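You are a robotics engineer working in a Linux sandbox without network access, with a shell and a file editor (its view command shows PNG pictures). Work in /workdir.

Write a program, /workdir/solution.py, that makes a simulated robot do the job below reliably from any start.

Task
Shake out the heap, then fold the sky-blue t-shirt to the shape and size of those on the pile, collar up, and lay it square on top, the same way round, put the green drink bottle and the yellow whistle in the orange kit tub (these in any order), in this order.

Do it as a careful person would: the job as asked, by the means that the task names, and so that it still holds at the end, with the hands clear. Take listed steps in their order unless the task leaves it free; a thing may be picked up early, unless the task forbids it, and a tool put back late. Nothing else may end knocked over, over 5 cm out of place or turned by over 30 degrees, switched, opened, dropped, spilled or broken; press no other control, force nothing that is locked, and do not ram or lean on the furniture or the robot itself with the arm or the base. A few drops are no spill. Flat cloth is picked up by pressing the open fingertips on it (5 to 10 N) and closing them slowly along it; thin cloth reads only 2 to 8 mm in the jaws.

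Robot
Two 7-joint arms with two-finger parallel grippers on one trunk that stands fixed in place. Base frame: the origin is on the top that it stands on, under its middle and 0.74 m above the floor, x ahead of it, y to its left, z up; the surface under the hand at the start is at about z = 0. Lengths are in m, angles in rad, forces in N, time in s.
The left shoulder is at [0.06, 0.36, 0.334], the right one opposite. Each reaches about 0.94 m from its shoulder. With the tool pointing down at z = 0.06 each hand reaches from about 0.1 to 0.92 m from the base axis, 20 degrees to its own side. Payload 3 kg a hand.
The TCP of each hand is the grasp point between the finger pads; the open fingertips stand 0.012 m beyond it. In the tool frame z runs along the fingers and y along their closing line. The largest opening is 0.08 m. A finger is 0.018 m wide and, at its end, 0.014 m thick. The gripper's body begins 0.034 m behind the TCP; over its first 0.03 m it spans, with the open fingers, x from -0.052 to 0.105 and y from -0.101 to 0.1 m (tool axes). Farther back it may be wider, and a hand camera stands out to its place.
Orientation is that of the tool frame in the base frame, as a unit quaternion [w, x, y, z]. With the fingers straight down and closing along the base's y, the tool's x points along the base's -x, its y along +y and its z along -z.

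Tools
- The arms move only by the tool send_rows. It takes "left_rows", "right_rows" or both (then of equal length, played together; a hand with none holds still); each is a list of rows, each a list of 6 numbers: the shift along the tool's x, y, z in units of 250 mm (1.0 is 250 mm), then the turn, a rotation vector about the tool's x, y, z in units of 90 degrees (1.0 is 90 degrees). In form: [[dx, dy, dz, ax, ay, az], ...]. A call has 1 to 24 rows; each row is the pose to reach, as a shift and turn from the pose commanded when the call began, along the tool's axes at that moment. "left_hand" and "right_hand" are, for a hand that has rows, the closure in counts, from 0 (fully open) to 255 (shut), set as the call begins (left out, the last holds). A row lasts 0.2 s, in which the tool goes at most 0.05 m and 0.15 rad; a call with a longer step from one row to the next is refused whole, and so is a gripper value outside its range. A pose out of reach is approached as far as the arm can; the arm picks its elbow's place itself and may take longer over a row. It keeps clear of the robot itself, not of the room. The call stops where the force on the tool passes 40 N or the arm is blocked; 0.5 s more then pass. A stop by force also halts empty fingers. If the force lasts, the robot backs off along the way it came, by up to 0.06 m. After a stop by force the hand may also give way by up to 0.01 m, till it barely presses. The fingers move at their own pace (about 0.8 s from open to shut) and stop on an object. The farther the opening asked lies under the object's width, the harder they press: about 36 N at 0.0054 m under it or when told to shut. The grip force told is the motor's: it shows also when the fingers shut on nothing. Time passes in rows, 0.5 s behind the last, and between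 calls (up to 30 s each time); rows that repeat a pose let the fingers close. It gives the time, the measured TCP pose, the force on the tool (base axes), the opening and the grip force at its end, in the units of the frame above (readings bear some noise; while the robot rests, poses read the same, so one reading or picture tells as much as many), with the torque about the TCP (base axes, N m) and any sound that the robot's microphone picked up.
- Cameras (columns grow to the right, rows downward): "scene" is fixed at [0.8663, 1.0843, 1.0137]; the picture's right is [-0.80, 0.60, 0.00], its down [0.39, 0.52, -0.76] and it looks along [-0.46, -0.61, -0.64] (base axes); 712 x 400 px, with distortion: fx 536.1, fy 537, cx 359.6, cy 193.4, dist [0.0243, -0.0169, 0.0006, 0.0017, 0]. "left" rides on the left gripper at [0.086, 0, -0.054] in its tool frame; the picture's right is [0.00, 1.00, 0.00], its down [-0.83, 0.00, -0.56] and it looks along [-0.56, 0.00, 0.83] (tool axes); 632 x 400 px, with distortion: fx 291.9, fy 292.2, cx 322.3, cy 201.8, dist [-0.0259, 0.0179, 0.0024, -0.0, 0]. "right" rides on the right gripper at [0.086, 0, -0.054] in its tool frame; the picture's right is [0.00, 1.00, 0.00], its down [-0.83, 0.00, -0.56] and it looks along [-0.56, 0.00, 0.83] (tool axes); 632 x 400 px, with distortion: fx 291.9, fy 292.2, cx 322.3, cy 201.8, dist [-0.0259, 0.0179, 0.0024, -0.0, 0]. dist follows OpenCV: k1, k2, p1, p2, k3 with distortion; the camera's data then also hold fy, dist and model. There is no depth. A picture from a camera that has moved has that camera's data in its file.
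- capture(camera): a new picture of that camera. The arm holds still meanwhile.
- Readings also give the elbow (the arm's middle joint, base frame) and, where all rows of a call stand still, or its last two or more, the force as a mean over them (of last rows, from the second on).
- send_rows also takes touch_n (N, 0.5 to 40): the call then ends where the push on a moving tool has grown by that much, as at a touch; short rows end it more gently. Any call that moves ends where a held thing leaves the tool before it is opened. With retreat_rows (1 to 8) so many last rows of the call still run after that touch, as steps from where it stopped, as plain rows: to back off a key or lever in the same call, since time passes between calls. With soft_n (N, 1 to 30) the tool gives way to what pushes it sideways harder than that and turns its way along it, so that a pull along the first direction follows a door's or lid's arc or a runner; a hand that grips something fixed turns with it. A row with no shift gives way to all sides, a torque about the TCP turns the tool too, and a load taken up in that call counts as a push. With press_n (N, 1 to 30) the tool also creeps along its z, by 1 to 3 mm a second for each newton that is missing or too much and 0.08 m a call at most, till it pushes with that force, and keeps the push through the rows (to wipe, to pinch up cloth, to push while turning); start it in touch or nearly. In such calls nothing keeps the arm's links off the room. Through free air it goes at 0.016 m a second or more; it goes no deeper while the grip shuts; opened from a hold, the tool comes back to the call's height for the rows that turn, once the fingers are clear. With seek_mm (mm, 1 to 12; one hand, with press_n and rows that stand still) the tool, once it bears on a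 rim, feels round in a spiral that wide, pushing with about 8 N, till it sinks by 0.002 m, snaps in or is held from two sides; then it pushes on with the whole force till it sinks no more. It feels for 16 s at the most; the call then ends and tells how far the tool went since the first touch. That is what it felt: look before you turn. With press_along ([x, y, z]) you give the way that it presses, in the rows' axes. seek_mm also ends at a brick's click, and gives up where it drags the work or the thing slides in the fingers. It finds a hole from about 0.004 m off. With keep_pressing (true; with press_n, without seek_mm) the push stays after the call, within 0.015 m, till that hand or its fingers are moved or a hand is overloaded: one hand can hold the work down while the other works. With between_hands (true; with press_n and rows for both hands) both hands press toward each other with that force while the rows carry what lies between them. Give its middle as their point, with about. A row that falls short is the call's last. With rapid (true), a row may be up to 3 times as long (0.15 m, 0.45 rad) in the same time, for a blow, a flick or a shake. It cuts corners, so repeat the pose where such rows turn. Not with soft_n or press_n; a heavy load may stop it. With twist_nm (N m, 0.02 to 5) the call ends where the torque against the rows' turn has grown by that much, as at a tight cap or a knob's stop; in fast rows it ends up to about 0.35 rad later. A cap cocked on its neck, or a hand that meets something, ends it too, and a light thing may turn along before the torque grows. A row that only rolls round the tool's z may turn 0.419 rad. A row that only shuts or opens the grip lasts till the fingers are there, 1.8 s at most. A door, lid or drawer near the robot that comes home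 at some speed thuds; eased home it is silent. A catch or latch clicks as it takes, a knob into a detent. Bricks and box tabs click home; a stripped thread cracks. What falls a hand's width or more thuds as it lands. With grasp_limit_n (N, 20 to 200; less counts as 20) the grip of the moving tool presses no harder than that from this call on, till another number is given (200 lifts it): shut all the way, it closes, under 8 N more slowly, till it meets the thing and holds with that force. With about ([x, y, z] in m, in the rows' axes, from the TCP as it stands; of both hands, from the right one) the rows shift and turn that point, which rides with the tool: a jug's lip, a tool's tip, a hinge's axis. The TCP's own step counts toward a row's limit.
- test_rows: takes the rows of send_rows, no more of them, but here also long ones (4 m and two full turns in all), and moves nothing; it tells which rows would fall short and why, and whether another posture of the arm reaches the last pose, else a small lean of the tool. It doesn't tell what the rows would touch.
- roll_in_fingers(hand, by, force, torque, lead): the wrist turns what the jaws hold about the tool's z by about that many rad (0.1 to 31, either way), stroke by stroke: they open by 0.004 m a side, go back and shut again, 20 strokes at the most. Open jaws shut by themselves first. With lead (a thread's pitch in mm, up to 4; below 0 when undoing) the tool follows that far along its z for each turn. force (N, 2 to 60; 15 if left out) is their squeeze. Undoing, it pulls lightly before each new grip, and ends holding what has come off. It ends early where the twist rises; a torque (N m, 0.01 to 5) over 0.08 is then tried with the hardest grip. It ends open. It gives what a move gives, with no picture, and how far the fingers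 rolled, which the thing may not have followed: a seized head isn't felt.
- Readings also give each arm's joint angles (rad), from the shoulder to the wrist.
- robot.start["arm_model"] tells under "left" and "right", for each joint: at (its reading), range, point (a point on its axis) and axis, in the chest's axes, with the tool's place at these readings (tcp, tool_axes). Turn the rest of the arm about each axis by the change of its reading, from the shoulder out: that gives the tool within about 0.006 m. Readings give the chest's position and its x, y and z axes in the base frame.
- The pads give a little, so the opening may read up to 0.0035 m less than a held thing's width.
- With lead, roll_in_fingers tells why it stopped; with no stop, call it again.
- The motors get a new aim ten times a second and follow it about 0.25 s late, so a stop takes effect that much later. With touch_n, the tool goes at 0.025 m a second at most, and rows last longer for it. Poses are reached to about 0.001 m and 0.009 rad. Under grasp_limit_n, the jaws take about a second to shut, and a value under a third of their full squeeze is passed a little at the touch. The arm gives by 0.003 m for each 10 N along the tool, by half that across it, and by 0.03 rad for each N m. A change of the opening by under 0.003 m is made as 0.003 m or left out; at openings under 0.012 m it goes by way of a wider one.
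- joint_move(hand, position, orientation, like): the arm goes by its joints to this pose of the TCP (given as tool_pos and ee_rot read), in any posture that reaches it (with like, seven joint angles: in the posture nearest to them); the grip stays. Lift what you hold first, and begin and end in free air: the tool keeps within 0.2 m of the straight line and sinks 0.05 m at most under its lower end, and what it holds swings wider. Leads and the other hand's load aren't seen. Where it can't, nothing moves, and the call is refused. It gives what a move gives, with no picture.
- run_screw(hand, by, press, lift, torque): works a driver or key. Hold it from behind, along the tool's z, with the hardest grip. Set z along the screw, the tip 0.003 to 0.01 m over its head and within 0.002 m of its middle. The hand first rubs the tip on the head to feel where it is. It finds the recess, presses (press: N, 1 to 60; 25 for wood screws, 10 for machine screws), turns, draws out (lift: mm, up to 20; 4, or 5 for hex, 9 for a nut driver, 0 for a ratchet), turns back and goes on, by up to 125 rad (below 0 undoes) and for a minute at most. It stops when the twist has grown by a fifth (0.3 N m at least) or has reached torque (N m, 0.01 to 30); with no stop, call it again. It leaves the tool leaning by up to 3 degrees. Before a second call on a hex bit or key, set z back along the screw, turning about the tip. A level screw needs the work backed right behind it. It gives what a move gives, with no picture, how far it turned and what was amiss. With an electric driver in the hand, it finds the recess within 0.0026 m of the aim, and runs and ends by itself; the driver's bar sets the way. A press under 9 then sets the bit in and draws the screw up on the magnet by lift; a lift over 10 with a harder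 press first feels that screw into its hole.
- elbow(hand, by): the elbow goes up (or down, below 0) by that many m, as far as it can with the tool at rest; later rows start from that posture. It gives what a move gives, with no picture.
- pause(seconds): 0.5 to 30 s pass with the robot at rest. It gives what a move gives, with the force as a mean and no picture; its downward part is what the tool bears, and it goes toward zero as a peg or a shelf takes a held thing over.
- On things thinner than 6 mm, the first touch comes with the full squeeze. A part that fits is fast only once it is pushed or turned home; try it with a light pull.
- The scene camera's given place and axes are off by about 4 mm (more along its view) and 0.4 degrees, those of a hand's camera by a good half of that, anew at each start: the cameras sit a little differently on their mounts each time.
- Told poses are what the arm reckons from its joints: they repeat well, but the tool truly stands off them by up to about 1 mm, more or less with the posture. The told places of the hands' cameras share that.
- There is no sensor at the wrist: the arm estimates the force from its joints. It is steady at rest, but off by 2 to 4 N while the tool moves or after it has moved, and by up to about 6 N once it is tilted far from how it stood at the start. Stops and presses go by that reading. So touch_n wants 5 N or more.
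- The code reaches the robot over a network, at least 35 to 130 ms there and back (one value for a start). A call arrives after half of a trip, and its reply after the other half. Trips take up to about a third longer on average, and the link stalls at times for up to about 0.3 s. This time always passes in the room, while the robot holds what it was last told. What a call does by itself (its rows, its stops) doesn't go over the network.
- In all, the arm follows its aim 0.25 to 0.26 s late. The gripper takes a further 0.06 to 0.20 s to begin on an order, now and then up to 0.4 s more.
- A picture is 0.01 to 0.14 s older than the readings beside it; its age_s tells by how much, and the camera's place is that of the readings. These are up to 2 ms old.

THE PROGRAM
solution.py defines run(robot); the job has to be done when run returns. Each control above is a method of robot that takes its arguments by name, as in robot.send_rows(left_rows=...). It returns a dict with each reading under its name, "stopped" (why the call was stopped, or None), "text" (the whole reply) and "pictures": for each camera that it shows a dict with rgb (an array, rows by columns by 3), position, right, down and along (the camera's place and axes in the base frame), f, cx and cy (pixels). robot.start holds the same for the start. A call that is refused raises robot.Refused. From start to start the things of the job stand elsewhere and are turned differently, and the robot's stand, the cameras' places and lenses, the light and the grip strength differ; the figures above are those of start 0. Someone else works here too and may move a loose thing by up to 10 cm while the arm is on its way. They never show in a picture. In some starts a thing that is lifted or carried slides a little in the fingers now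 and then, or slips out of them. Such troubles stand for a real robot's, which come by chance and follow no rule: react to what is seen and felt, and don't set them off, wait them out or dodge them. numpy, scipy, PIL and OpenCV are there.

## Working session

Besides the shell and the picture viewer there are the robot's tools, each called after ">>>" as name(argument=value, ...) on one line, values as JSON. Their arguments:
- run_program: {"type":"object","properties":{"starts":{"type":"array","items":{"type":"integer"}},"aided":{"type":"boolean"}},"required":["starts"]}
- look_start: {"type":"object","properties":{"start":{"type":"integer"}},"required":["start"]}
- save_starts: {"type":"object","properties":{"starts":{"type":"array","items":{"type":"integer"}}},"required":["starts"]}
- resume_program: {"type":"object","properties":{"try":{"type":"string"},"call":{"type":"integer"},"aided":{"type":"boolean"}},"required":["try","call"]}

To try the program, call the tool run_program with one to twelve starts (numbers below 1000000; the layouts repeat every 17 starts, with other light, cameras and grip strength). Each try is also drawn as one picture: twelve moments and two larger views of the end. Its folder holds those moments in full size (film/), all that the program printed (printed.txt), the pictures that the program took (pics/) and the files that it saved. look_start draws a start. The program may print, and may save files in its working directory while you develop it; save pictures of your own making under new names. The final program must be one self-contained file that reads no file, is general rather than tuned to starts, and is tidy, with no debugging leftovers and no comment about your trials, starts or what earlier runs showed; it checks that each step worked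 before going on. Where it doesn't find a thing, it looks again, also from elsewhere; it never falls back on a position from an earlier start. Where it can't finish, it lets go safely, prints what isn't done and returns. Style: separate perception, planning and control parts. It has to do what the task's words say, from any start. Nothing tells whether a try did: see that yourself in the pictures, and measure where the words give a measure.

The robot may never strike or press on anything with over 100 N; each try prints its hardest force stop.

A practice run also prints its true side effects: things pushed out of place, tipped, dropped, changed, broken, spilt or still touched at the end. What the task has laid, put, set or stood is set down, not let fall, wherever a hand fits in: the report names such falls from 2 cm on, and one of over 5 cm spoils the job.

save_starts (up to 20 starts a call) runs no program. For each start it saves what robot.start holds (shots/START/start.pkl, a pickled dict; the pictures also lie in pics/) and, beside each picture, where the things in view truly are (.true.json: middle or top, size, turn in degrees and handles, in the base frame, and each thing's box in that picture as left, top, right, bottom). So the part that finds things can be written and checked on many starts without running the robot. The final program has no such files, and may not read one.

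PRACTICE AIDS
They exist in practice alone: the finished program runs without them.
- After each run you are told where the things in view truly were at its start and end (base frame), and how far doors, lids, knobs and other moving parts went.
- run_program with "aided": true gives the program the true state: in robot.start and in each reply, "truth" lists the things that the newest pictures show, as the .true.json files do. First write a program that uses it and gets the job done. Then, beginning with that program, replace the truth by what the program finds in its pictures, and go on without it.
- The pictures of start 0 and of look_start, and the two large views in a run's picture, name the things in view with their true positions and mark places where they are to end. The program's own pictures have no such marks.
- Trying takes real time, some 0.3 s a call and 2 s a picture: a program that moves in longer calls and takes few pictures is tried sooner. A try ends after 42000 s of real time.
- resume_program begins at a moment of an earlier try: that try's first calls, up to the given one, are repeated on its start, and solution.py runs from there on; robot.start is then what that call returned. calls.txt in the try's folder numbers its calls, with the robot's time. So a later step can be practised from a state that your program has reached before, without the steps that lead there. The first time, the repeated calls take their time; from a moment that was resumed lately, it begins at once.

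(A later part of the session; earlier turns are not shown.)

View /workdir/viz/scenes0.png

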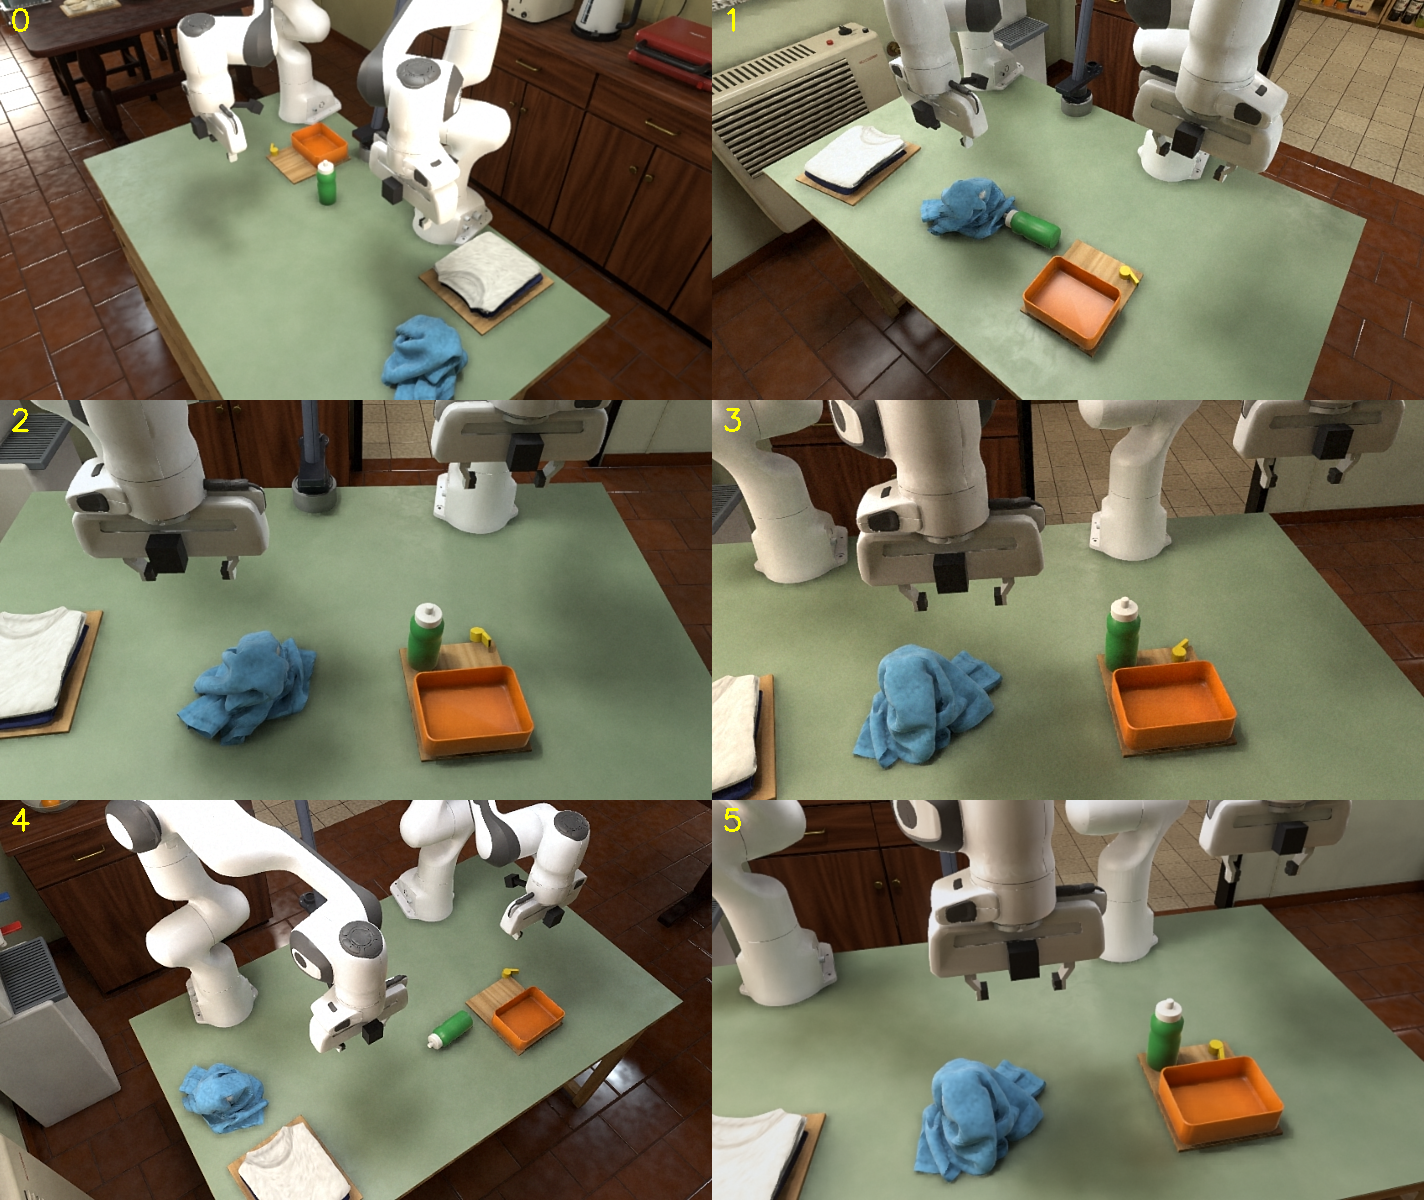

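View /workdir/viz/scenes1.png

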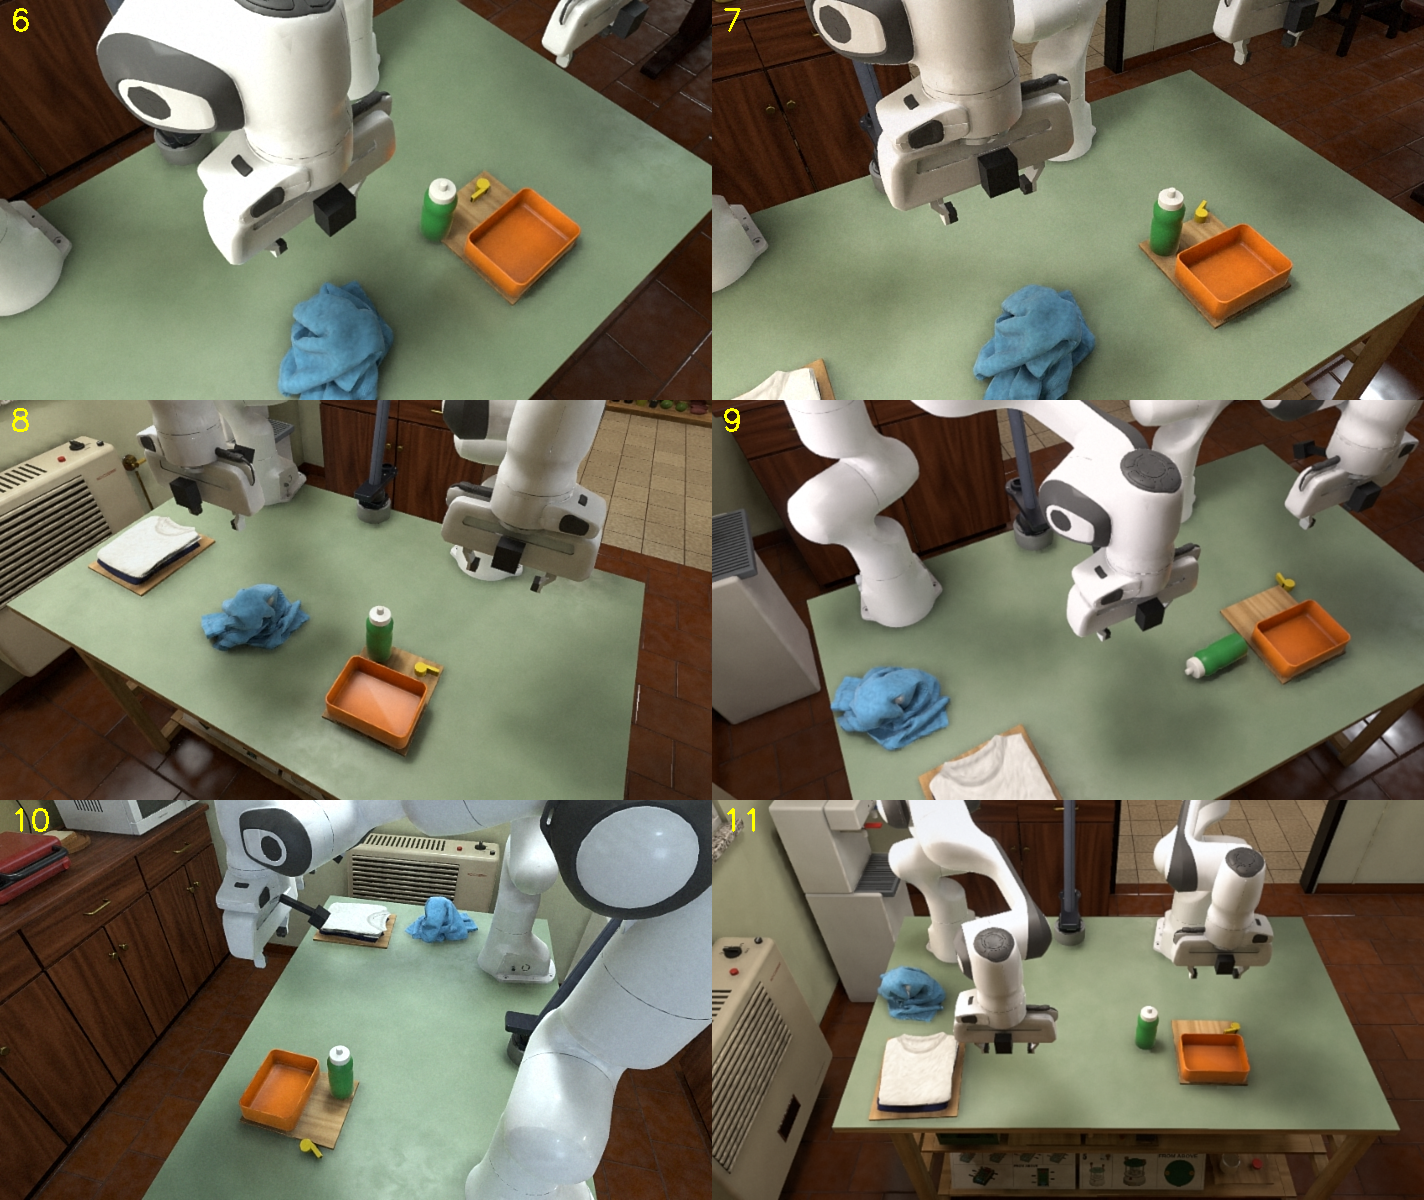

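View /workdir/viz/scenes2.png

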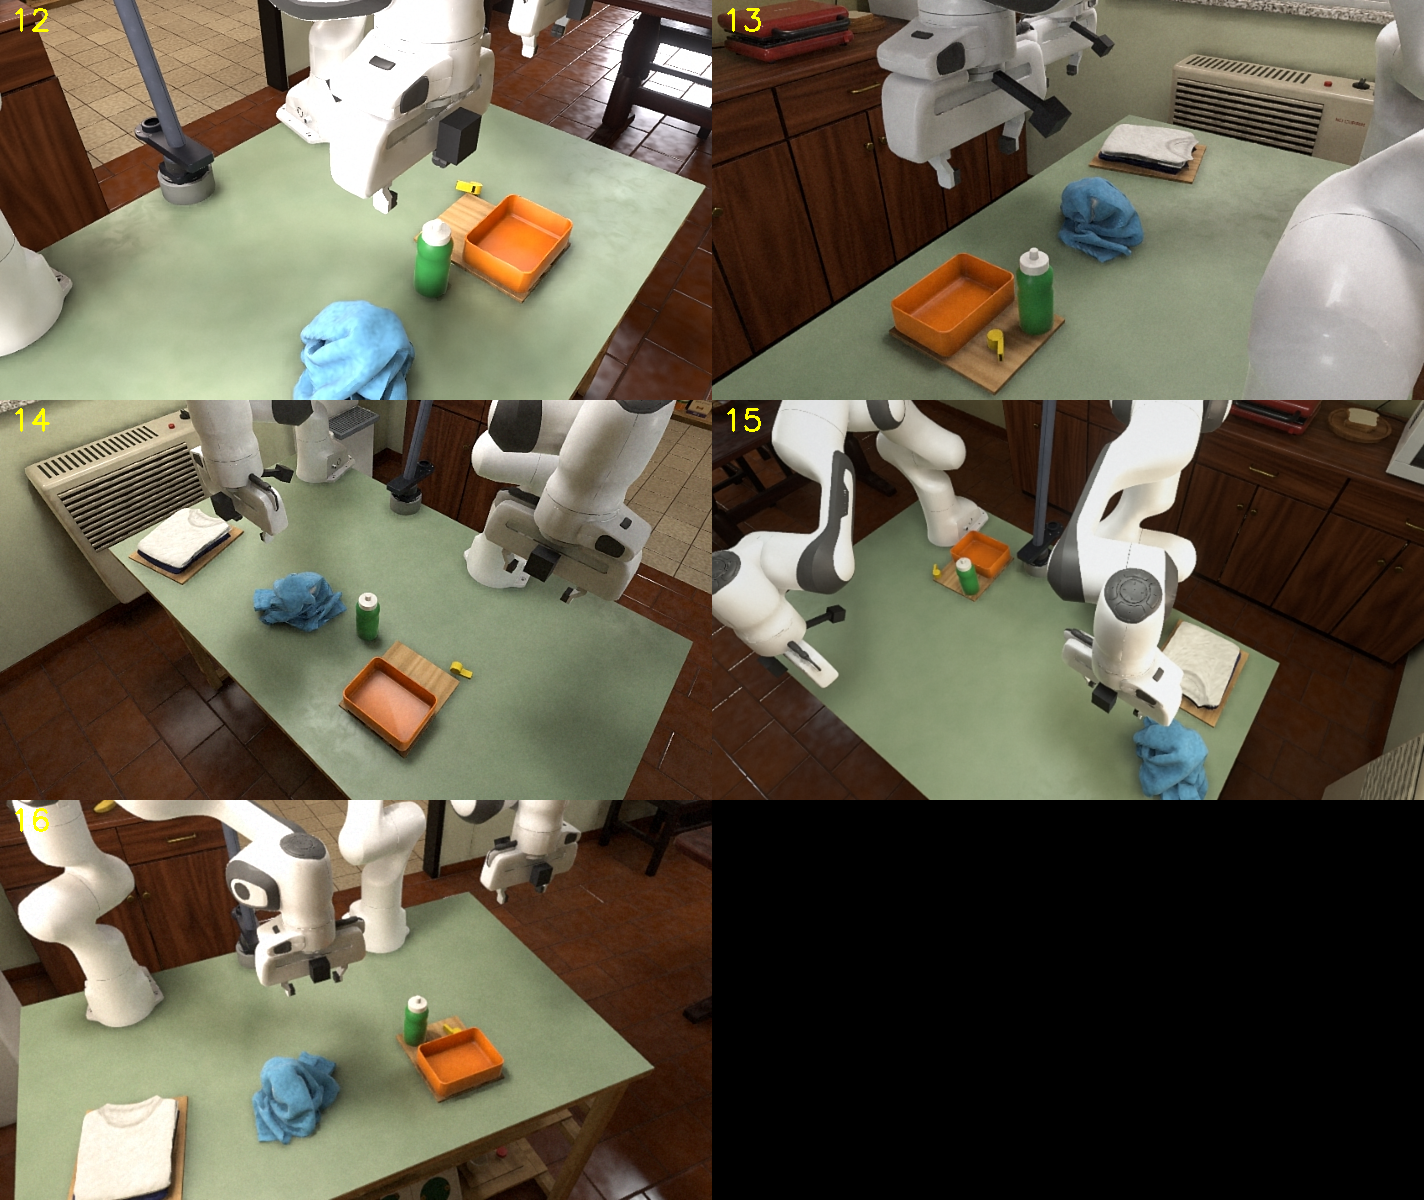

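```bash
cd /workdir; python3 -c "
import json,pickle
for s in range(17):
    d=pickle.load(open(f'shots/{s}/start.pkl','rb'))
    print('---',s,d['left_tool_pos'],d['right_tool_pos'],d['left_ee_rot'],d['right_ee_rot'],d['chest position'],d['pictures']['scene']['position'],d['pictures']['scene']['along'],d['pictures']['scene']['f'],d['pictures']['left']['f'])
    t=json.load(open(f'shots/{s}/pics/000_scene.true.json'))
    for x in t['things']:
        print('   ',x['name'],x.get('centre',x.get('top')),x.get('size'),x.get('yaw'),x.get('tilt'),x.get('foot_top_z',x.get('top_z')),x.get('lies_open',''))
"
```

```text
--- 0 [0.342, 0.5307, 0.3389] [0.5204, 0.1041, 0.3161] [0.0, 0.0, 1.0, 0.0] [0.0, 0.0, 1.0, 0.0] [-0.0001, -0.0001, 0.334] [0.8663 1.0843 1.0137] [-0.4576 -0.6121 -0.6449] 536.1 291.9
    sky-blue t-shirt [0.371, 0.65, 0.032] None None None 0.111 0.21
    green drink bottle [0.243, 0.091, 0.07] [0.054, 0.054, 0.14] 150.0 0 [0.0, 0.14] 
    tub [0.137, -0.11, 0.012] [0.154, 0.114] -90.0 None None 
    yellow whistle [0.251, -0.194, 0.018] [0.024, 0.048, 0.019] -34.0 0 [0.008, 0.027] 
    folded white t-shirt [0.106, 0.566, 0.039] [0.189, 0.229, 0.021] -89.0 0 [0.029, 0.05] 
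    folded blue t-shirt [0.104, 0.57, 0.018] [0.189, 0.229, 0.021] -91.0 0 [0.006, 0.03] 
    shirt board [0.103, 0.569, 0.004] [0.21, 0.25, 0.008] -90.0 0 [0.0, 0.008] 
--- 1 [0.4024, 0.5203, 0.3415] [0.5192, 0.0817, 0.2628] [0.0, -0.001, 1.0, 0.0] [0.0, 0.0, 1.0, 0.0] [0.0001, 0.0001, 0.3339] [0.8771 0.658  0.746 ] [-0.5464 -0.4234 -0.7226] 403.2 291.9
    sky-blue t-shirt [0.513, 0.064, 0.032] None None None 0.111 0.2
    green drink bottle [0.471, 0.221, 0.027] [0.054, 0.054, 0.14] -172.0 90 [-0.004, 0.058] 
    tub [0.563, 0.415, 0.012] [0.154, 0.114] 94.0 None None 
    yellow whistle [0.443, 0.469, 0.018] [0.024, 0.048, 0.019] 155.0 0 [0.008, 0.027] 
    orange kit tub [0.563, 0.415, 0.033] [0.16, 0.12, 0.05] 94.0 0 [0.008, 0.058] 
    football kit board [0.52, 0.412, 0.004] [0.17, 0.21, 0.008] 94.0 0 [0.0, 0.008] 
--- 2 [0.4331, 0.2776, 0.3562] [0.5505, -0.1191, 0.3159] [0.0, 0.0, 1.0, 0.0] [-0.001, 0.0, 1.0, 0.0] [-0.0002, 0.0001, 0.3339] [1.0226 0.0695 0.7689] [-0.686   0.02   -0.7273] 547.5 291.9
    sky-blue t-shirt [0.513, -0.086, 0.032] None None None 0.111 0.2
    green drink bottle [0.466, 0.195, 0.078] [0.054, 0.054, 0.14] 94.0 0 [0.008, 0.148] 
    tub [0.579, 0.254, 0.012] [0.154, 0.114] 94.0 None None 
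    yellow whistle [0.428, 0.3, 0.019] [0.024, 0.048, 0.019] 99.0 25 [0.0, 0.038] 
    orange kit tub [0.579, 0.254, 0.033] [0.16, 0.12, 0.05] 94.0 0 [0.008, 0.058] 
    football kit board [0.537, 0.251, 0.004] [0.17, 0.21, 0.008] 94.0 0 [0.0, 0.008] 
--- 3 [0.4608, 0.4886, 0.344] [0.5755, 0.0302, 0.2669] [0.0, 0.0, 1.0, 0.0] [0.001, 0.0, 1.0, 0.0] [0.0, -0.0001, 0.334] [1.1011 0.1024 0.6561] [-0.7942  0.0961 -0.6   ] 547.5 291.9
    sky-blue t-shirt [0.507, -0.054, 0.032] None None None 0.111 0.21
    green drink bottle [0.449, 0.261, 0.078] [0.054, 0.054, 0.14] 91.0 0 [0.008, 0.148] 
    tub [0.565, 0.314, 0.012] [0.154, 0.114] 91.0 None None 
    yellow whistle [0.44, 0.371, 0.018] [0.024, 0.048, 0.019] -141.0 0 [0.008, 0.027] 
    orange kit tub [0.565, 0.314, 0.033] [0.16, 0.12, 0.05] 91.0 0 [0.008, 0.058] 
    football kit board [0.522, 0.313, 0.004] [0.17, 0.21, 0.008] 91.0 0 [0.0, 0.008] 
--- 4 [0.4834, 0.2894, 0.3351] [0.5241, -0.217, 0.36] [0.001, 0.0, 1.0, 0.001] [-0.001, 0.0, 1.0, 0.0] [-0.0, 0.0, 0.334] [ 0.9895 -0.5273  1.2769] [-0.4847  0.317  -0.8152] 547.5 291.9
    sky-blue t-shirt [0.317, -0.488, 0.032] None None None 0.111 0.21
    green drink bottle [0.478, 0.095, 0.027] [0.054, 0.054, 0.14] -174.0 90 [-0.007, 0.061] 
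    tub [0.562, 0.299, 0.012] [0.154, 0.114] 93.0 None None 
    yellow whistle [0.417, 0.376, 0.018] [0.024, 0.048, 0.019] 144.0 0 [0.008, 0.027] 
    orange kit tub [0.562, 0.299, 0.033] [0.16, 0.12, 0.05] 93.0 0 [0.008, 0.058] 
    football kit board [0.519, 0.297, 0.004] [0.17, 0.21, 0.008] 93.0 0 [0.0, 0.008] 
    folded white t-shirt [0.588, -0.439, 0.039] [0.189, 0.229, 0.021] 96.0 0 [0.029, 0.05] 
    folded blue t-shirt [0.588, -0.446, 0.018] [0.189, 0.229, 0.021] 93.0 0 [0.006, 0.03] 
    shirt board [0.591, -0.442, 0.004] [0.21, 0.25, 0.008] 95.0 0 [0.0, 0.008] 
--- 5 [0.4302, 0.4468, 0.3501] [0.5554, 0.0719, 0.296] [-0.001, 0.0, 1.0, -0.001] [0.0, 0.0, 1.0, 0.0] [-0.0, 0.0001, 0.3341] [1.0874 0.0131 0.6968] [-0.7688  0.1775 -0.6144] 547.5 291.9
    sky-blue t-shirt [0.507, -0.004, 0.032] None None None 0.111 0.21
    green drink bottle [0.451, 0.321, 0.078] [0.054, 0.054, 0.14] 89.0 0 [0.008, 0.148] 
    tub [0.57, 0.369, 0.012] [0.154, 0.114] 89.0 None None 
    yellow whistle [0.457, 0.42, 0.018] [0.024, 0.048, 0.019] 70.0 0 [0.008, 0.027] 
    orange kit tub [0.57, 0.369, 0.033] [0.16, 0.12, 0.05] 89.0 0 [0.008, 0.058] 
    football kit board [0.527, 0.37, 0.004] [0.17, 0.21, 0.008] 89.0 0 [0.0, 0.008] 
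--- 6 [0.4831, 0.4666, 0.3066] [0.485, -0.0286, 0.3531] [0.0, 0.0, 1.0, 0.0] [0.0, 0.0, 1.0, 0.0] [0.0, 0.0001, 0.334] [ 0.7491 -0.1902  0.8457] [-0.4275  0.3675 -0.826 ] 547.5 291.9
    sky-blue t-shirt [0.513, -0.036, 0.032] None None None 0.111 0.2
    green drink bottle [0.457, 0.23, 0.078] [0.054, 0.054, 0.14] 70.0 0 [0.008, 0.148] 
    tub [0.577, 0.31, 0.012] [0.154, 0.114] 90.0 None None 
    yellow whistle [0.454, 0.343, 0.018] [0.024, 0.048, 0.019] -1.0 0 [0.008, 0.027] 
    orange kit tub [0.577, 0.31, 0.033] [0.16, 0.12, 0.05] 90.0 0 [0.008, 0.058] 
    football kit board [0.534, 0.31, 0.004] [0.17, 0.21, 0.008] 90.0 0 [0.0, 0.008] 
--- 7 [0.4521, 0.4972, 0.3712] [0.5216, 0.0178, 0.35] [-0.003, -0.001, 1.0, 0.001] [0.0, 0.0, 1.0, 0.001] [0.0, -0.0, 0.3341] [ 0.9496 -0.1252  0.7431] [-0.647   0.3774 -0.6626] 547.5 291.9
    sky-blue t-shirt [0.513, 0.064, 0.032] None None None 0.111 0.2
    green drink bottle [0.445, 0.36, 0.078] [0.054, 0.054, 0.14] 90.0 0 [0.008, 0.148] 
    tub [0.563, 0.41, 0.012] [0.154, 0.114] 90.0 None None 
    yellow whistle [0.419, 0.475, 0.018] [0.024, 0.048, 0.019] -154.0 0 [0.008, 0.027] 
    orange kit tub [0.563, 0.41, 0.033] [0.16, 0.12, 0.05] 90.0 0 [0.008, 0.058] 
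    football kit board [0.52, 0.41, 0.004] [0.17, 0.21, 0.008] 90.0 0 [0.0, 0.008] 
--- 8 [0.4484, 0.4435, 0.3113] [0.5517, -0.0154, 0.3274] [0.0, 0.0, 1.0, -0.002] [0.0, 0.0, 1.0, 0.002] [0.0001, -0.0001, 0.3339] [0.9466 0.4739 0.7268] [-0.6186 -0.3379 -0.7093] 418.7 291.9
    sky-blue t-shirt [0.513, -0.036, 0.032] None None None 0.111 0.2
    green drink bottle [0.459, 0.25, 0.078] [0.054, 0.054, 0.14] 92.0 0 [0.008, 0.148] 
    tub [0.576, 0.303, 0.012] [0.154, 0.114] 92.0 None None 
    yellow whistle [0.463, 0.358, 0.018] [0.024, 0.048, 0.019] -178.0 0 [0.008, 0.027] 
    orange kit tub [0.576, 0.303, 0.033] [0.16, 0.12, 0.05] 92.0 0 [0.008, 0.058] 
    football kit board [0.533, 0.302, 0.004] [0.17, 0.21, 0.008] 92.0 0 [0.0, 0.008] 
--- 9 [0.5137, 0.3382, 0.3536] [0.5319, -0.0547, 0.3094] [0.0, 0.0, 1.0, 0.0] [0.0, 0.001, 1.0, 0.0] [0.0001, 0.0001, 0.3341] [ 0.9287 -0.3472  0.9622] [-0.5681  0.2801 -0.7738] 530.0 291.9
    sky-blue t-shirt [0.317, -0.449, 0.032] None None None 0.111 0.2
    green drink bottle [0.52, 0.175, 0.027] [0.054, 0.054, 0.14] 4.0 90 [-0.011, 0.065] 
    tub [0.563, 0.36, 0.012] [0.154, 0.114] 90.0 None None 
    yellow whistle [0.416, 0.462, 0.01] [0.024, 0.048, 0.019] -99.0 0 [0.0, 0.019] 
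    orange kit tub [0.563, 0.36, 0.033] [0.16, 0.12, 0.05] 90.0 0 [0.008, 0.058] 
    football kit board [0.52, 0.36, 0.004] [0.17, 0.21, 0.008] 90.0 0 [0.0, 0.008] 
    folded white t-shirt [0.593, -0.33, 0.039] [0.189, 0.229, 0.021] 94.0 0 [0.029, 0.05] 
    folded blue t-shirt [0.592, -0.335, 0.018] [0.189, 0.229, 0.021] 92.0 0 [0.006, 0.03] 
    shirt board [0.596, -0.333, 0.004] [0.21, 0.25, 0.008] 93.0 0 [0.0, 0.008] 
--- 10 [0.5302, 0.1852, 0.3619] [0.6287, -0.2567, 0.272] [0.0, 0.0, 1.0, 0.0] [0.0, 0.0, 1.0, 0.0] [-0.0, -0.0002, 0.3338] [0.2335 0.7376 0.7727] [ 0.1796 -0.7299 -0.6596] 415.3 291.9
    sky-blue t-shirt [0.263, -0.51, 0.032] None None None 0.111 0.2
    green drink bottle [0.408, 0.211, 0.078] [0.054, 0.054, 0.14] 86.0 0 [0.008, 0.148] 
    tub [0.529, 0.253, 0.012] [0.154, 0.114] 86.0 None None 
    yellow whistle [0.429, 0.363, 0.011] [0.024, 0.048, 0.019] -129.0 23 [-0.006, 0.029] 
    folded white t-shirt [0.54, -0.451, 0.039] [0.189, 0.229, 0.021] 93.0 0 [0.029, 0.05] 
    folded blue t-shirt [0.54, -0.456, 0.018] [0.189, 0.229, 0.021] 90.0 0 [0.006, 0.03] 
    shirt board [0.543, -0.454, 0.004] [0.21, 0.25, 0.008] 92.0 0 [0.0, 0.008] 
    orange kit tub [0.529, 0.253, 0.033] [0.16, 0.12, 0.05] 86.0 0 [0.008, 0.058] 
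    football kit board [0.486, 0.256, 0.004] [0.17, 0.21, 0.008] 86.0 0 [0.0, 0.008] 
--- 11 [0.511, 0.32, 0.3278] [0.6733, -0.1219, 0.2723] [0.0, 0.0, 1.0, 0.0] [0.0, 0.001, 1.0, 0.0] [-0.0001, 0.0, 0.3339] [1.3659 0.009  1.1543] [-0.6958 -0.0097 -0.7182] 547.5 291.9
    sky-blue t-shirt [0.274, -0.459, 0.032] None None None 0.111 0.2
    green drink bottle [0.442, 0.204, 0.07] [0.054, 0.054, 0.14] 81.0 0 [0.0, 0.14] 
    tub [0.517, 0.366, 0.012] [0.154, 0.114] 89.0 None None 
    yellow whistle [0.406, 0.439, 0.018] [0.024, 0.048, 0.019] 15.0 0 [0.008, 0.027] 
    orange kit tub [0.517, 0.366, 0.033] [0.16, 0.12, 0.05] 89.0 0 [0.008, 0.058] 
    football kit board [0.474, 0.367, 0.004] [0.17, 0.21, 0.008] 89.0 0 [0.0, 0.008] 
    folded white t-shirt [0.55, -0.374, 0.039] [0.189, 0.229, 0.021] 94.0 0 [0.029, 0.05] 
    folded blue t-shirt [0.549, -0.38, 0.018] [0.189, 0.229, 0.021] 92.0 0 [0.006, 0.03] 
    shirt board [0.553, -0.377, 0.004] [0.21, 0.25, 0.008] 93.0 0 [0.0, 0.008] 
--- 12 [0.4761, 0.3995, 0.3167] [0.558, -0.0462, 0.3435] [0.001, 0.0, 1.0, 0.0] [-0.001, 0.0, 1.0, -0.001] [0.0001, -0.0001, 0.334] [ 0.8038 -0.4067  0.6723] [-0.5068  0.5792 -0.6385] 545.8 291.9
    sky-blue t-shirt [0.513, -0.086, 0.032] None None None 0.111 0.2
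    green drink bottle [0.497, 0.11, 0.07] [0.054, 0.054, 0.14] -9.0 0 [0.0, 0.14] 
    tub [0.563, 0.26, 0.012] [0.154, 0.114] 90.0 None None 
    yellow whistle [0.413, 0.352, 0.015] [0.024, 0.048, 0.019] -60.0 25 [-0.001, 0.031] 
    orange kit tub [0.563, 0.26, 0.033] [0.16, 0.12, 0.05] 90.0 0 [0.008, 0.058] 
    football kit board [0.52, 0.26, 0.004] [0.17, 0.21, 0.008] 90.0 0 [0.0, 0.008] 
--- 13 [0.4228, 0.3747, 0.3452] [0.6083, -0.0396, 0.2942] [0.0, 0.0, 1.0, 0.0] [0.0, 0.0, 1.0, 0.0] [-0.0, 0.0001, 0.3339] [0.052  0.7542 0.5954] [ 0.4779 -0.7291 -0.4899] 547.5 291.9
    sky-blue t-shirt [0.513, -0.036, 0.032] None None None 0.111 0.2
    green drink bottle [0.445, 0.26, 0.078] [0.054, 0.054, 0.14] 90.0 0 [0.008, 0.148] 
    tub [0.563, 0.31, 0.012] [0.154, 0.114] 90.0 None None 
    yellow whistle [0.462, 0.336, 0.018] [0.024, 0.048, 0.019] -141.0 0 [0.008, 0.027] 
    orange kit tub [0.563, 0.31, 0.033] [0.16, 0.12, 0.05] 90.0 0 [0.008, 0.058] 
    football kit board [0.52, 0.31, 0.004] [0.17, 0.21, 0.008] 90.0 0 [0.0, 0.008] 
    folded white t-shirt [0.566, -0.378, 0.039] [0.189, 0.229, 0.021] 104.0 0 [0.029, 0.05] 
    folded blue t-shirt [0.567, -0.387, 0.018] [0.189, 0.229, 0.021] 101.0 0 [0.006, 0.03] 
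    shirt board [0.569, -0.38, 0.004] [0.21, 0.25, 0.008] 103.0 0 [0.0, 0.008] 
--- 14 [0.384, 0.5291, 0.3386] [0.5865, 0.059, 0.3062] [0.0, 0.0, 1.0, 0.0] [0.0, 0.0, 1.0, 0.0] [-0.0001, -0.0, 0.334] [0.8772 0.6078 0.7798] [-0.4813 -0.4431 -0.7563] 391.1 291.9
    sky-blue t-shirt [0.513, 0.064, 0.032] None None None 0.111 0.2
    green drink bottle [0.457, 0.246, 0.07] [0.054, 0.054, 0.14] -156.0 0 [0.0, 0.14] 
    tub [0.572, 0.409, 0.012] [0.154, 0.114] 93.0 None None 
    yellow whistle [0.396, 0.474, 0.012] [0.024, 0.048, 0.019] 140.0 90 [0.0, 0.024] 
    football kit board [0.529, 0.407, 0.004] [0.17, 0.21, 0.008] 93.0 0 [0.0, 0.008] 
    orange kit tub [0.572, 0.409, 0.033] [0.16, 0.12, 0.05] 93.0 0 [0.008, 0.058] 
--- 15 [0.4028, 0.5074, 0.3692] [0.6645, -0.0278, 0.3011] [0.0, 0.0, 1.0, 0.0] [0.0, 0.0, 1.0, 0.0] [-0.0, -0.0001, 0.3339] [0.6973 0.6318 1.0411] [-0.5008 -0.3534 -0.7901] 425.5 291.9
    sky-blue t-shirt [0.308, 0.635, 0.032] None None None 0.111 0.21
    green drink bottle [0.205, -0.109, 0.078] [0.054, 0.054, 0.14] -85.0 0 [0.008, 0.148] 
    tub [0.092, -0.168, 0.012] [0.154, 0.114] -85.0 None None 
    yellow whistle [0.217, -0.243, 0.018] [0.024, 0.048, 0.019] -50.0 0 [0.008, 0.027] 
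--- 16 [0.4501, 0.4987, 0.3535] [0.4844, 0.0197, 0.3003] [0.0, 0.0, 1.0, 0.0] [0.0, 0.0, 1.0, -0.001] [-0.0001, 0.0, 0.3339] [ 1.2222 -0.2024  0.9897] [-0.6716  0.2894 -0.6821] 547.5 291.9
    sky-blue t-shirt [0.507, -0.054, 0.032] None None None 0.111 0.21
    green drink bottle [0.461, 0.264, 0.078] [0.054, 0.054, 0.14] 90.0 0 [0.008, 0.148] 
    tub [0.579, 0.314, 0.012] [0.154, 0.114] 90.0 None None 
    yellow whistle [0.481, 0.358, 0.018] [0.024, 0.048, 0.019] -77.0 0 [0.008, 0.027] 
    orange kit tub [0.579, 0.314, 0.033] [0.16, 0.12, 0.05] 90.0 0 [0.008, 0.058] 
    football kit board [0.536, 0.314, 0.004] [0.17, 0.21, 0.008] 90.0 0 [0.0, 0.008] 
```

```bash
cd /workdir; which gcc cc g++ clang tcc rustc go; python3 -c "import numba" ; python3 -m pip list 2>/dev/null; ls $(python3 -c "import numpy,os;print(os.path.dirname(os.path.dirname(numpy.__file__)))"); df -h /workdir /tmp
cat > solution.py <<'EOF'
import os, sys, time
import numpy as np
from scipy.spatial.transform import Rotation as Rot

def run(robot):
    print('cwd', os.getcwd())
    print([m for m in dir(robot) if not m.startswith('_')])
    print(robot.start.get('truth'))
    t=time.time()
    r = robot.send_rows(left_rows=[[0,0,-0.16*(i+1),0,0,0] for i in range(4)], right_rows=[[0,0,-0.16*(i+1),0,0,0] for i in range(4)])
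    print(time.time()-t, r['text'], r.keys(), list(r['pictures']))
    t=time.time()
    r = robot.send_rows(left_rows=[[0,0,0,0,0.09*(i+1),0] for i in range(4)], right_rows=[[0,0,0,0,0.09*(i+1),0] for i in range(4)])
    print(time.time()-t, r['text'], r.keys(), list(r['pictures']))
    for c in ('left','right','scene'):
        t=time.time()
        r = robot.capture(camera=c)
        print(time.time()-t, r['text'], r.keys(), list(r['pictures']))
    t=time.time()
    r = robot.test_rows(left_rows=[[0,0,-3,0,0,0]])
    print(time.time()-t, r)
    t=time.time()
    r = robot.pause(seconds=5)
    print(time.time()-t, r)
EOF
```

```text
OpenGL
PIL
__pycache__
absl
absl_py-2.2.2.dist-info
etils
etils-1.12.0.dist-info
fsspec
fsspec-2024.12.0.dist-info
glfw
glfw-2.10.0.dist-info
importlib_resources
importlib_resources-6.4.4.dist-info
mujoco
mujoco-3.10.0.dist-info
mujoco.libs
numpy
numpy-2.3.5.dist-info
numpy.libs
pillow-12.3.0.dist-info
pillow.libs
pyopengl-3.1.10.dist-info
scipy
scipy-1.16.1.dist-info
scipy.libs
typing_extensions-4.15.0.dist-info
typing_extensions.py
zipp
zipp-3.21.0.dist-info
Filesystem      Size  Used Avail Use% Mounted on
/dev/vda        252G  1.4G   80G   2% /
/dev/vda        252G  1.4G   80G   2% /which: no gcc in (/usr/local/sbin:/usr/local/bin:/usr/sbin:/usr/bin:/sbin:/bin)
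which: no cc in (/usr/local/sbin:/usr/local/bin:/usr/sbin:/usr/bin:/sbin:/bin)
which: no g++ in (/usr/local/sbin:/usr/local/bin:/usr/sbin:/usr/bin:/sbin:/bin)
which: no clang in (/usr/local/sbin:/usr/local/bin:/usr/sbin:/usr/bin:/sbin:/bin)
which: no tcc in (/usr/local/sbin:/usr/local/bin:/usr/sbin:/usr/bin:/sbin:/bin)
which: no rustc in (/usr/local/sbin:/usr/local/bin:/usr/sbin:/usr/bin:/sbin:/bin)
which: no go in (/usr/local/sbin:/usr/local/bin:/usr/sbin:/usr/bin:/sbin:/bin)
Traceback (most recent call last):
  File "<string>", line 1, in <module>
    import numba
ModuleNotFoundError: No module named 'numba'
```

>>> run_program(starts=[2], aided=true)

```text
start 2: the program ran to its end; ended at 9 s after 7 calls; force stops 0; side effects: none; picture: runs/002_start2/film.png
truly, at the start (base frame, m): sky-blue t-shirt middle [0.513, -0.086, 0.032], its own corners (two of the hem, then the upper outer ends) [[0.434, -0.09, 0.001], [0.506, -0.081, 0.001], [0.562, -0.184, 0.001], [0.458, -0.009, 0.001]], the middle of its top edge [0.597, -0.108, 0.005], 20% lying open; green drink bottle middle [0.466, 0.195, 0.078], turned 94.0 degrees; tub top [0.579, 0.254, 0.012], turned 94.0 degrees; yellow whistle middle [0.428, 0.3, 0.019], turned 99.0 degrees; orange kit tub middle [0.579, 0.254, 0.033], turned 94.0 degrees; football kit board middle [0.537, 0.251, 0.004], turned 94.0 degrees
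truly, at the end (base frame, m): sky-blue t-shirt middle [0.513, -0.086, 0.032], its own corners (two of the hem, then the upper outer ends) [[0.434, -0.09, 0.001], [0.506, -0.081, 0.001], [0.562, -0.184, 0.001], [0.458, -0.009, 0.001]], the middle of its top edge [0.597, -0.108, 0.005], 20% lying open; green drink bottle middle [0.466, 0.195, 0.078], turned 94.0 degrees; tub top [0.579, 0.254, 0.012], turned 94.0 degrees; yellow whistle middle [0.428, 0.3, 0.019], turned 99.0 degrees
p_z': [0.0, 0.038]}], 'pictures': {}}
16.11362385749817 {'stopped': None, 'text': 't: 8.6\nleft_tool_pos: [0.433, 0.2777, 0.5159]\nleft_ee_rot: [-0.278, 0.0, 0.961, 0.001]\nleft_force: [0.6, 0.9, 0.5]\nleft_mean force: [0.61, 0.81, 0.52]\nleft_ft_torque: [-0.2, 0.0, -0.09]\nleft_finger_gap: 0.0801\nleft_finger_force: 0.1\nleft_joint angles: [0.131, -0.161, 0.026, 1.744, 0.099, 2.115, 0.183]\nleft_elbow: [0.09, 0.3541, 0.6589]\nright_tool_pos: [0.5504, -0.1186, 0.4757]\nright_ee_rot: [-0.279, 0.0, 0.96, -0.002]\nright_force: [1.8, 2.9, -0.7]\nright_mean force: [1.81, 2.84, -0.57]\nright_ft_torque: [-0.5, -0.07, 0.04]\nright_finger_gap: 0.0801\nright_finger_force: 0.1\nright_joint angles: [0.316, 0.368, 0.068, 1.173, 0.206, 2.122, 0.447]\nright_elbow: [0.239, -0.2951, 0.5991]\nchest position: [-0.0002, 0.0001, 0.3339]\nchest axes: [[1.0, 0.0, 0.0], [0.0, 1.0, 0.0], [0.0, 0.0, 1.0]]', 't': 8.6, 'left_tool_pos': [0.433, 0.2777, 0.5159], 'left_ee_rot': [-0.278, 0.0, 0.961, 0.001], 'left_force': [0.6, 0.9, 0.5], 'left_mean force': [0.61, 0.81, 0.52], 'left_ft_torque': [-0.2, 0.0, -0.09], 'left_finger_gap': 0.0801, 'left_finger_force': 0.1, 'left_joint angles': [0.131, -0.161, 0.026, 1.744, 0.099, 2.115, 0.183], 'left_elbow': [0.09, 0.3541, 0.6589], 'right_tool_pos': [0.5504, -0.1186, 0.4757], 'right_ee_rot':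 [-0.279, 0.0, 0.96, -0.002], 'right_force': [1.8, 2.9, -0.7], 'right_mean force': [1.81, 2.84, -0.57], 'right_ft_torque': [-0.5, -0.07, 0.04], 'right_finger_gap': 0.0801, 'right_finger_force': 0.1, 'right_joint angles': [0.316, 0.368, 0.068, 1.173, 0.206, 2.122, 0.447], 'right_elbow': [0.239, -0.2951, 0.5991], 'chest position': [-0.0002, 0.0001, 0.3339], 'chest axes': [[1.0, 0.0, 0.0], [0.0, 1.0, 0.0], [0.0, 0.0, 1.0]], 'truth': [{'name': 'sky-blue t-shirt', 'centre': [0.513, -0.086, 0.032], 'corners': [[0.442, 0.014, 0.004], [0.412, -0.035, 0.004], [0.561, -0.203, 0.008], [0.611, -0.13, 0.002]], 'top_z': 0.111, 'own_corners': [[0.434, -0.09, 0.001], [0.506, -0.081, 0.001], [0.562, -0.184, 0.001], [0.458, -0.009, 0.001]], 'lies_open': 0.2, 'neck': [0.597, -0.108, 0.005]}, {'name': 'green drink bottle', 'centre': [0.466, 0.195, 0.078], 'size': [0.054, 0.054, 0.14], 'yaw': 94.0, 'tilt': 0, 'foot_top_z': [0.008, 0.148]}, {'name': 'tub', 'top': [0.579, 0.254, 0.012], 'size': [0.154, 0.114], 'yaw': 94.0}, {'name': 'yellow whistle', 'centre': [0.428, 0.3, 0.019], 'size': [0.024, 0.048, 0.019], 'yaw': 99.0, 'tilt': 25, 'foot_top_z': [0.0, 0.038]}], 'pictures': {}}
```

```bash
cd /workdir; ls -R runs | head -60; cut -c1-700 runs/002_start2/printed.txt | grep -v "^left_\|^right_\|^chest"; cat runs/002_start2/calls.txt
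```

```text
runs:
002_start2

runs/002_start2:
calls.txt
film
film.png
pics
printed.txt
solution.py

runs/002_start2/film:
00_0s.png
01_0s.png
02_3s.png
03_3s.png
04_3s.png
05_3s.png
06_9s.png
07_9s.png
08_9s.png
09_9s.png
10_9s.png
11_9s.png

runs/002_start2/pics:
000_left.json
000_left.png
000_right.json
000_right.png
000_scene.json
000_scene.png
003_left.json
003_left.png
004_right.json
004_right.png
005_scene.json
005_scene.png
cwd /workdir/runs/002_start2
['Refused', 'start']
[{'name': 'sky-blue t-shirt', 'centre': [0.513, -0.086, 0.032], 'corners': [[0.442, 0.014, 0.004], [0.412, -0.035, 0.004], [0.561, -0.203, 0.008], [0.611, -0.13, 0.002]], 'top_z': 0.111, 'own_corners': [[0.434, -0.09, 0.001], [0.506, -0.081, 0.001], [0.562, -0.184, 0.001], [0.458, -0.009, 0.001]], 'lies_open': 0.2, 'neck': [0.597, -0.108, 0.005]}, {'name': 'green drink bottle', 'centre': [0.466, 0.195, 0.078], 'size': [0.054, 0.054, 0.14], 'yaw': 94.0, 'tilt': 0, 'foot_top_z': [0.008, 0.148]}, {'name': 'tub', 'top': [0.579, 0.254, 0.012], 'size': [0.154, 0.114], 'yaw': 94.0}, {'name': 'yellow whistle', 'centre': [0.428, 0.3, 0.019], 'size': [0.024, 0.048, 0.019], 'yaw': 99.0, 'tilt': 25, 'fo
4.624809265136719 t: 1.4
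left joints allow a turn about the tool's z of: [5.061, -3.142]
right joints allow a turn about the tool's z of: [1.571, -4.014]
4.178140878677368 t: 2.8
left joints allow a turn about the tool's z of: [3.84, -1.92]
right joints allow a turn about the tool's z of: [1.745, -4.189]
1.294644832611084 taken dict_keys(['stopped', 'text', 'taken', 'truth', 'pictures']) ['left']
1.1452205181121826 taken dict_keys(['stopped', 'text', 'taken', 'truth', 'pictures']) ['right']
1.2168452739715576 taken dict_keys(['stopped', 'text', 'taken', 'truth', 'pictures']) ['scene']
0.9123728275299072 {'stopped': None, 'text': 'left hand would fall short: row 1 (row 1: the arm is stretched; short by 0.606 m and 0.0 rad; no clear posture reaches the last pose from here)', 'left hand would fall short': 'row 1 (row 1: the arm is stretched; short by 0.606 m and 0.0 rad; no clear posture reaches the last pose from here)', 'truth': [{'name': 'sky-blue t-shirt', 'centre': [0.513, -0.086, 0.032], 'corners': [[0.442, 0.014, 0.004], [0.412, -0.035, 0.004], [0.561, -0.203, 0.008], [0.611, -0.13, 0.002]], 'top_z': 0.111, 'own_corners': [[0.434, -0.09, 0.001], [0.506, -0.081, 0.001], [0.562, -0.184, 0.001], [0.458, -0.009, 0.001]], 'lies_open': 0.2, 'neck': [0.597, -0.108, 0.005]}, 
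16.11362385749817 {'stopped': None, 'text': 't: 8.6\nleft_tool_pos: [0.433, 0.2777, 0.5159]\nleft_ee_rot: [-0.278, 0.0, 0.961, 0.001]\nleft_force: [0.6, 0.9, 0.5]\nleft_mean force: [0.61, 0.81, 0.52]\nleft_ft_torque: [-0.2, 0.0, -0.09]\nleft_finger_gap: 0.0801\nleft_finger_force: 0.1\nleft_joint angles: [0.131, -0.161, 0.026, 1.744, 0.099, 2.115, 0.183]\nleft_elbow: [0.09, 0.3541, 0.6589]\nright_tool_pos: [0.5504, -0.1186, 0.4757]\nright_ee_rot: [-0.279, 0.0, 0.96, -0.002]\nright_force: [1.8, 2.9, -0.7]\nright_mean force: [1.81, 2.84, -0.57]\nright_ft_torque: [-0.5, -0.07, 0.04]\nright_finger_gap: 0.0801\nright_finger_force: 0.1\nright_joint angles: [0.316, 0.368, 0.068, 1.173, 0.206, 2.122,
1 1.4 s send_rows
2 2.8 s send_rows
3 2.8 s capture
4 2.9 s capture
5 3.0 s capture
6 3.0 s test_rows
7 8.6 s pause
```

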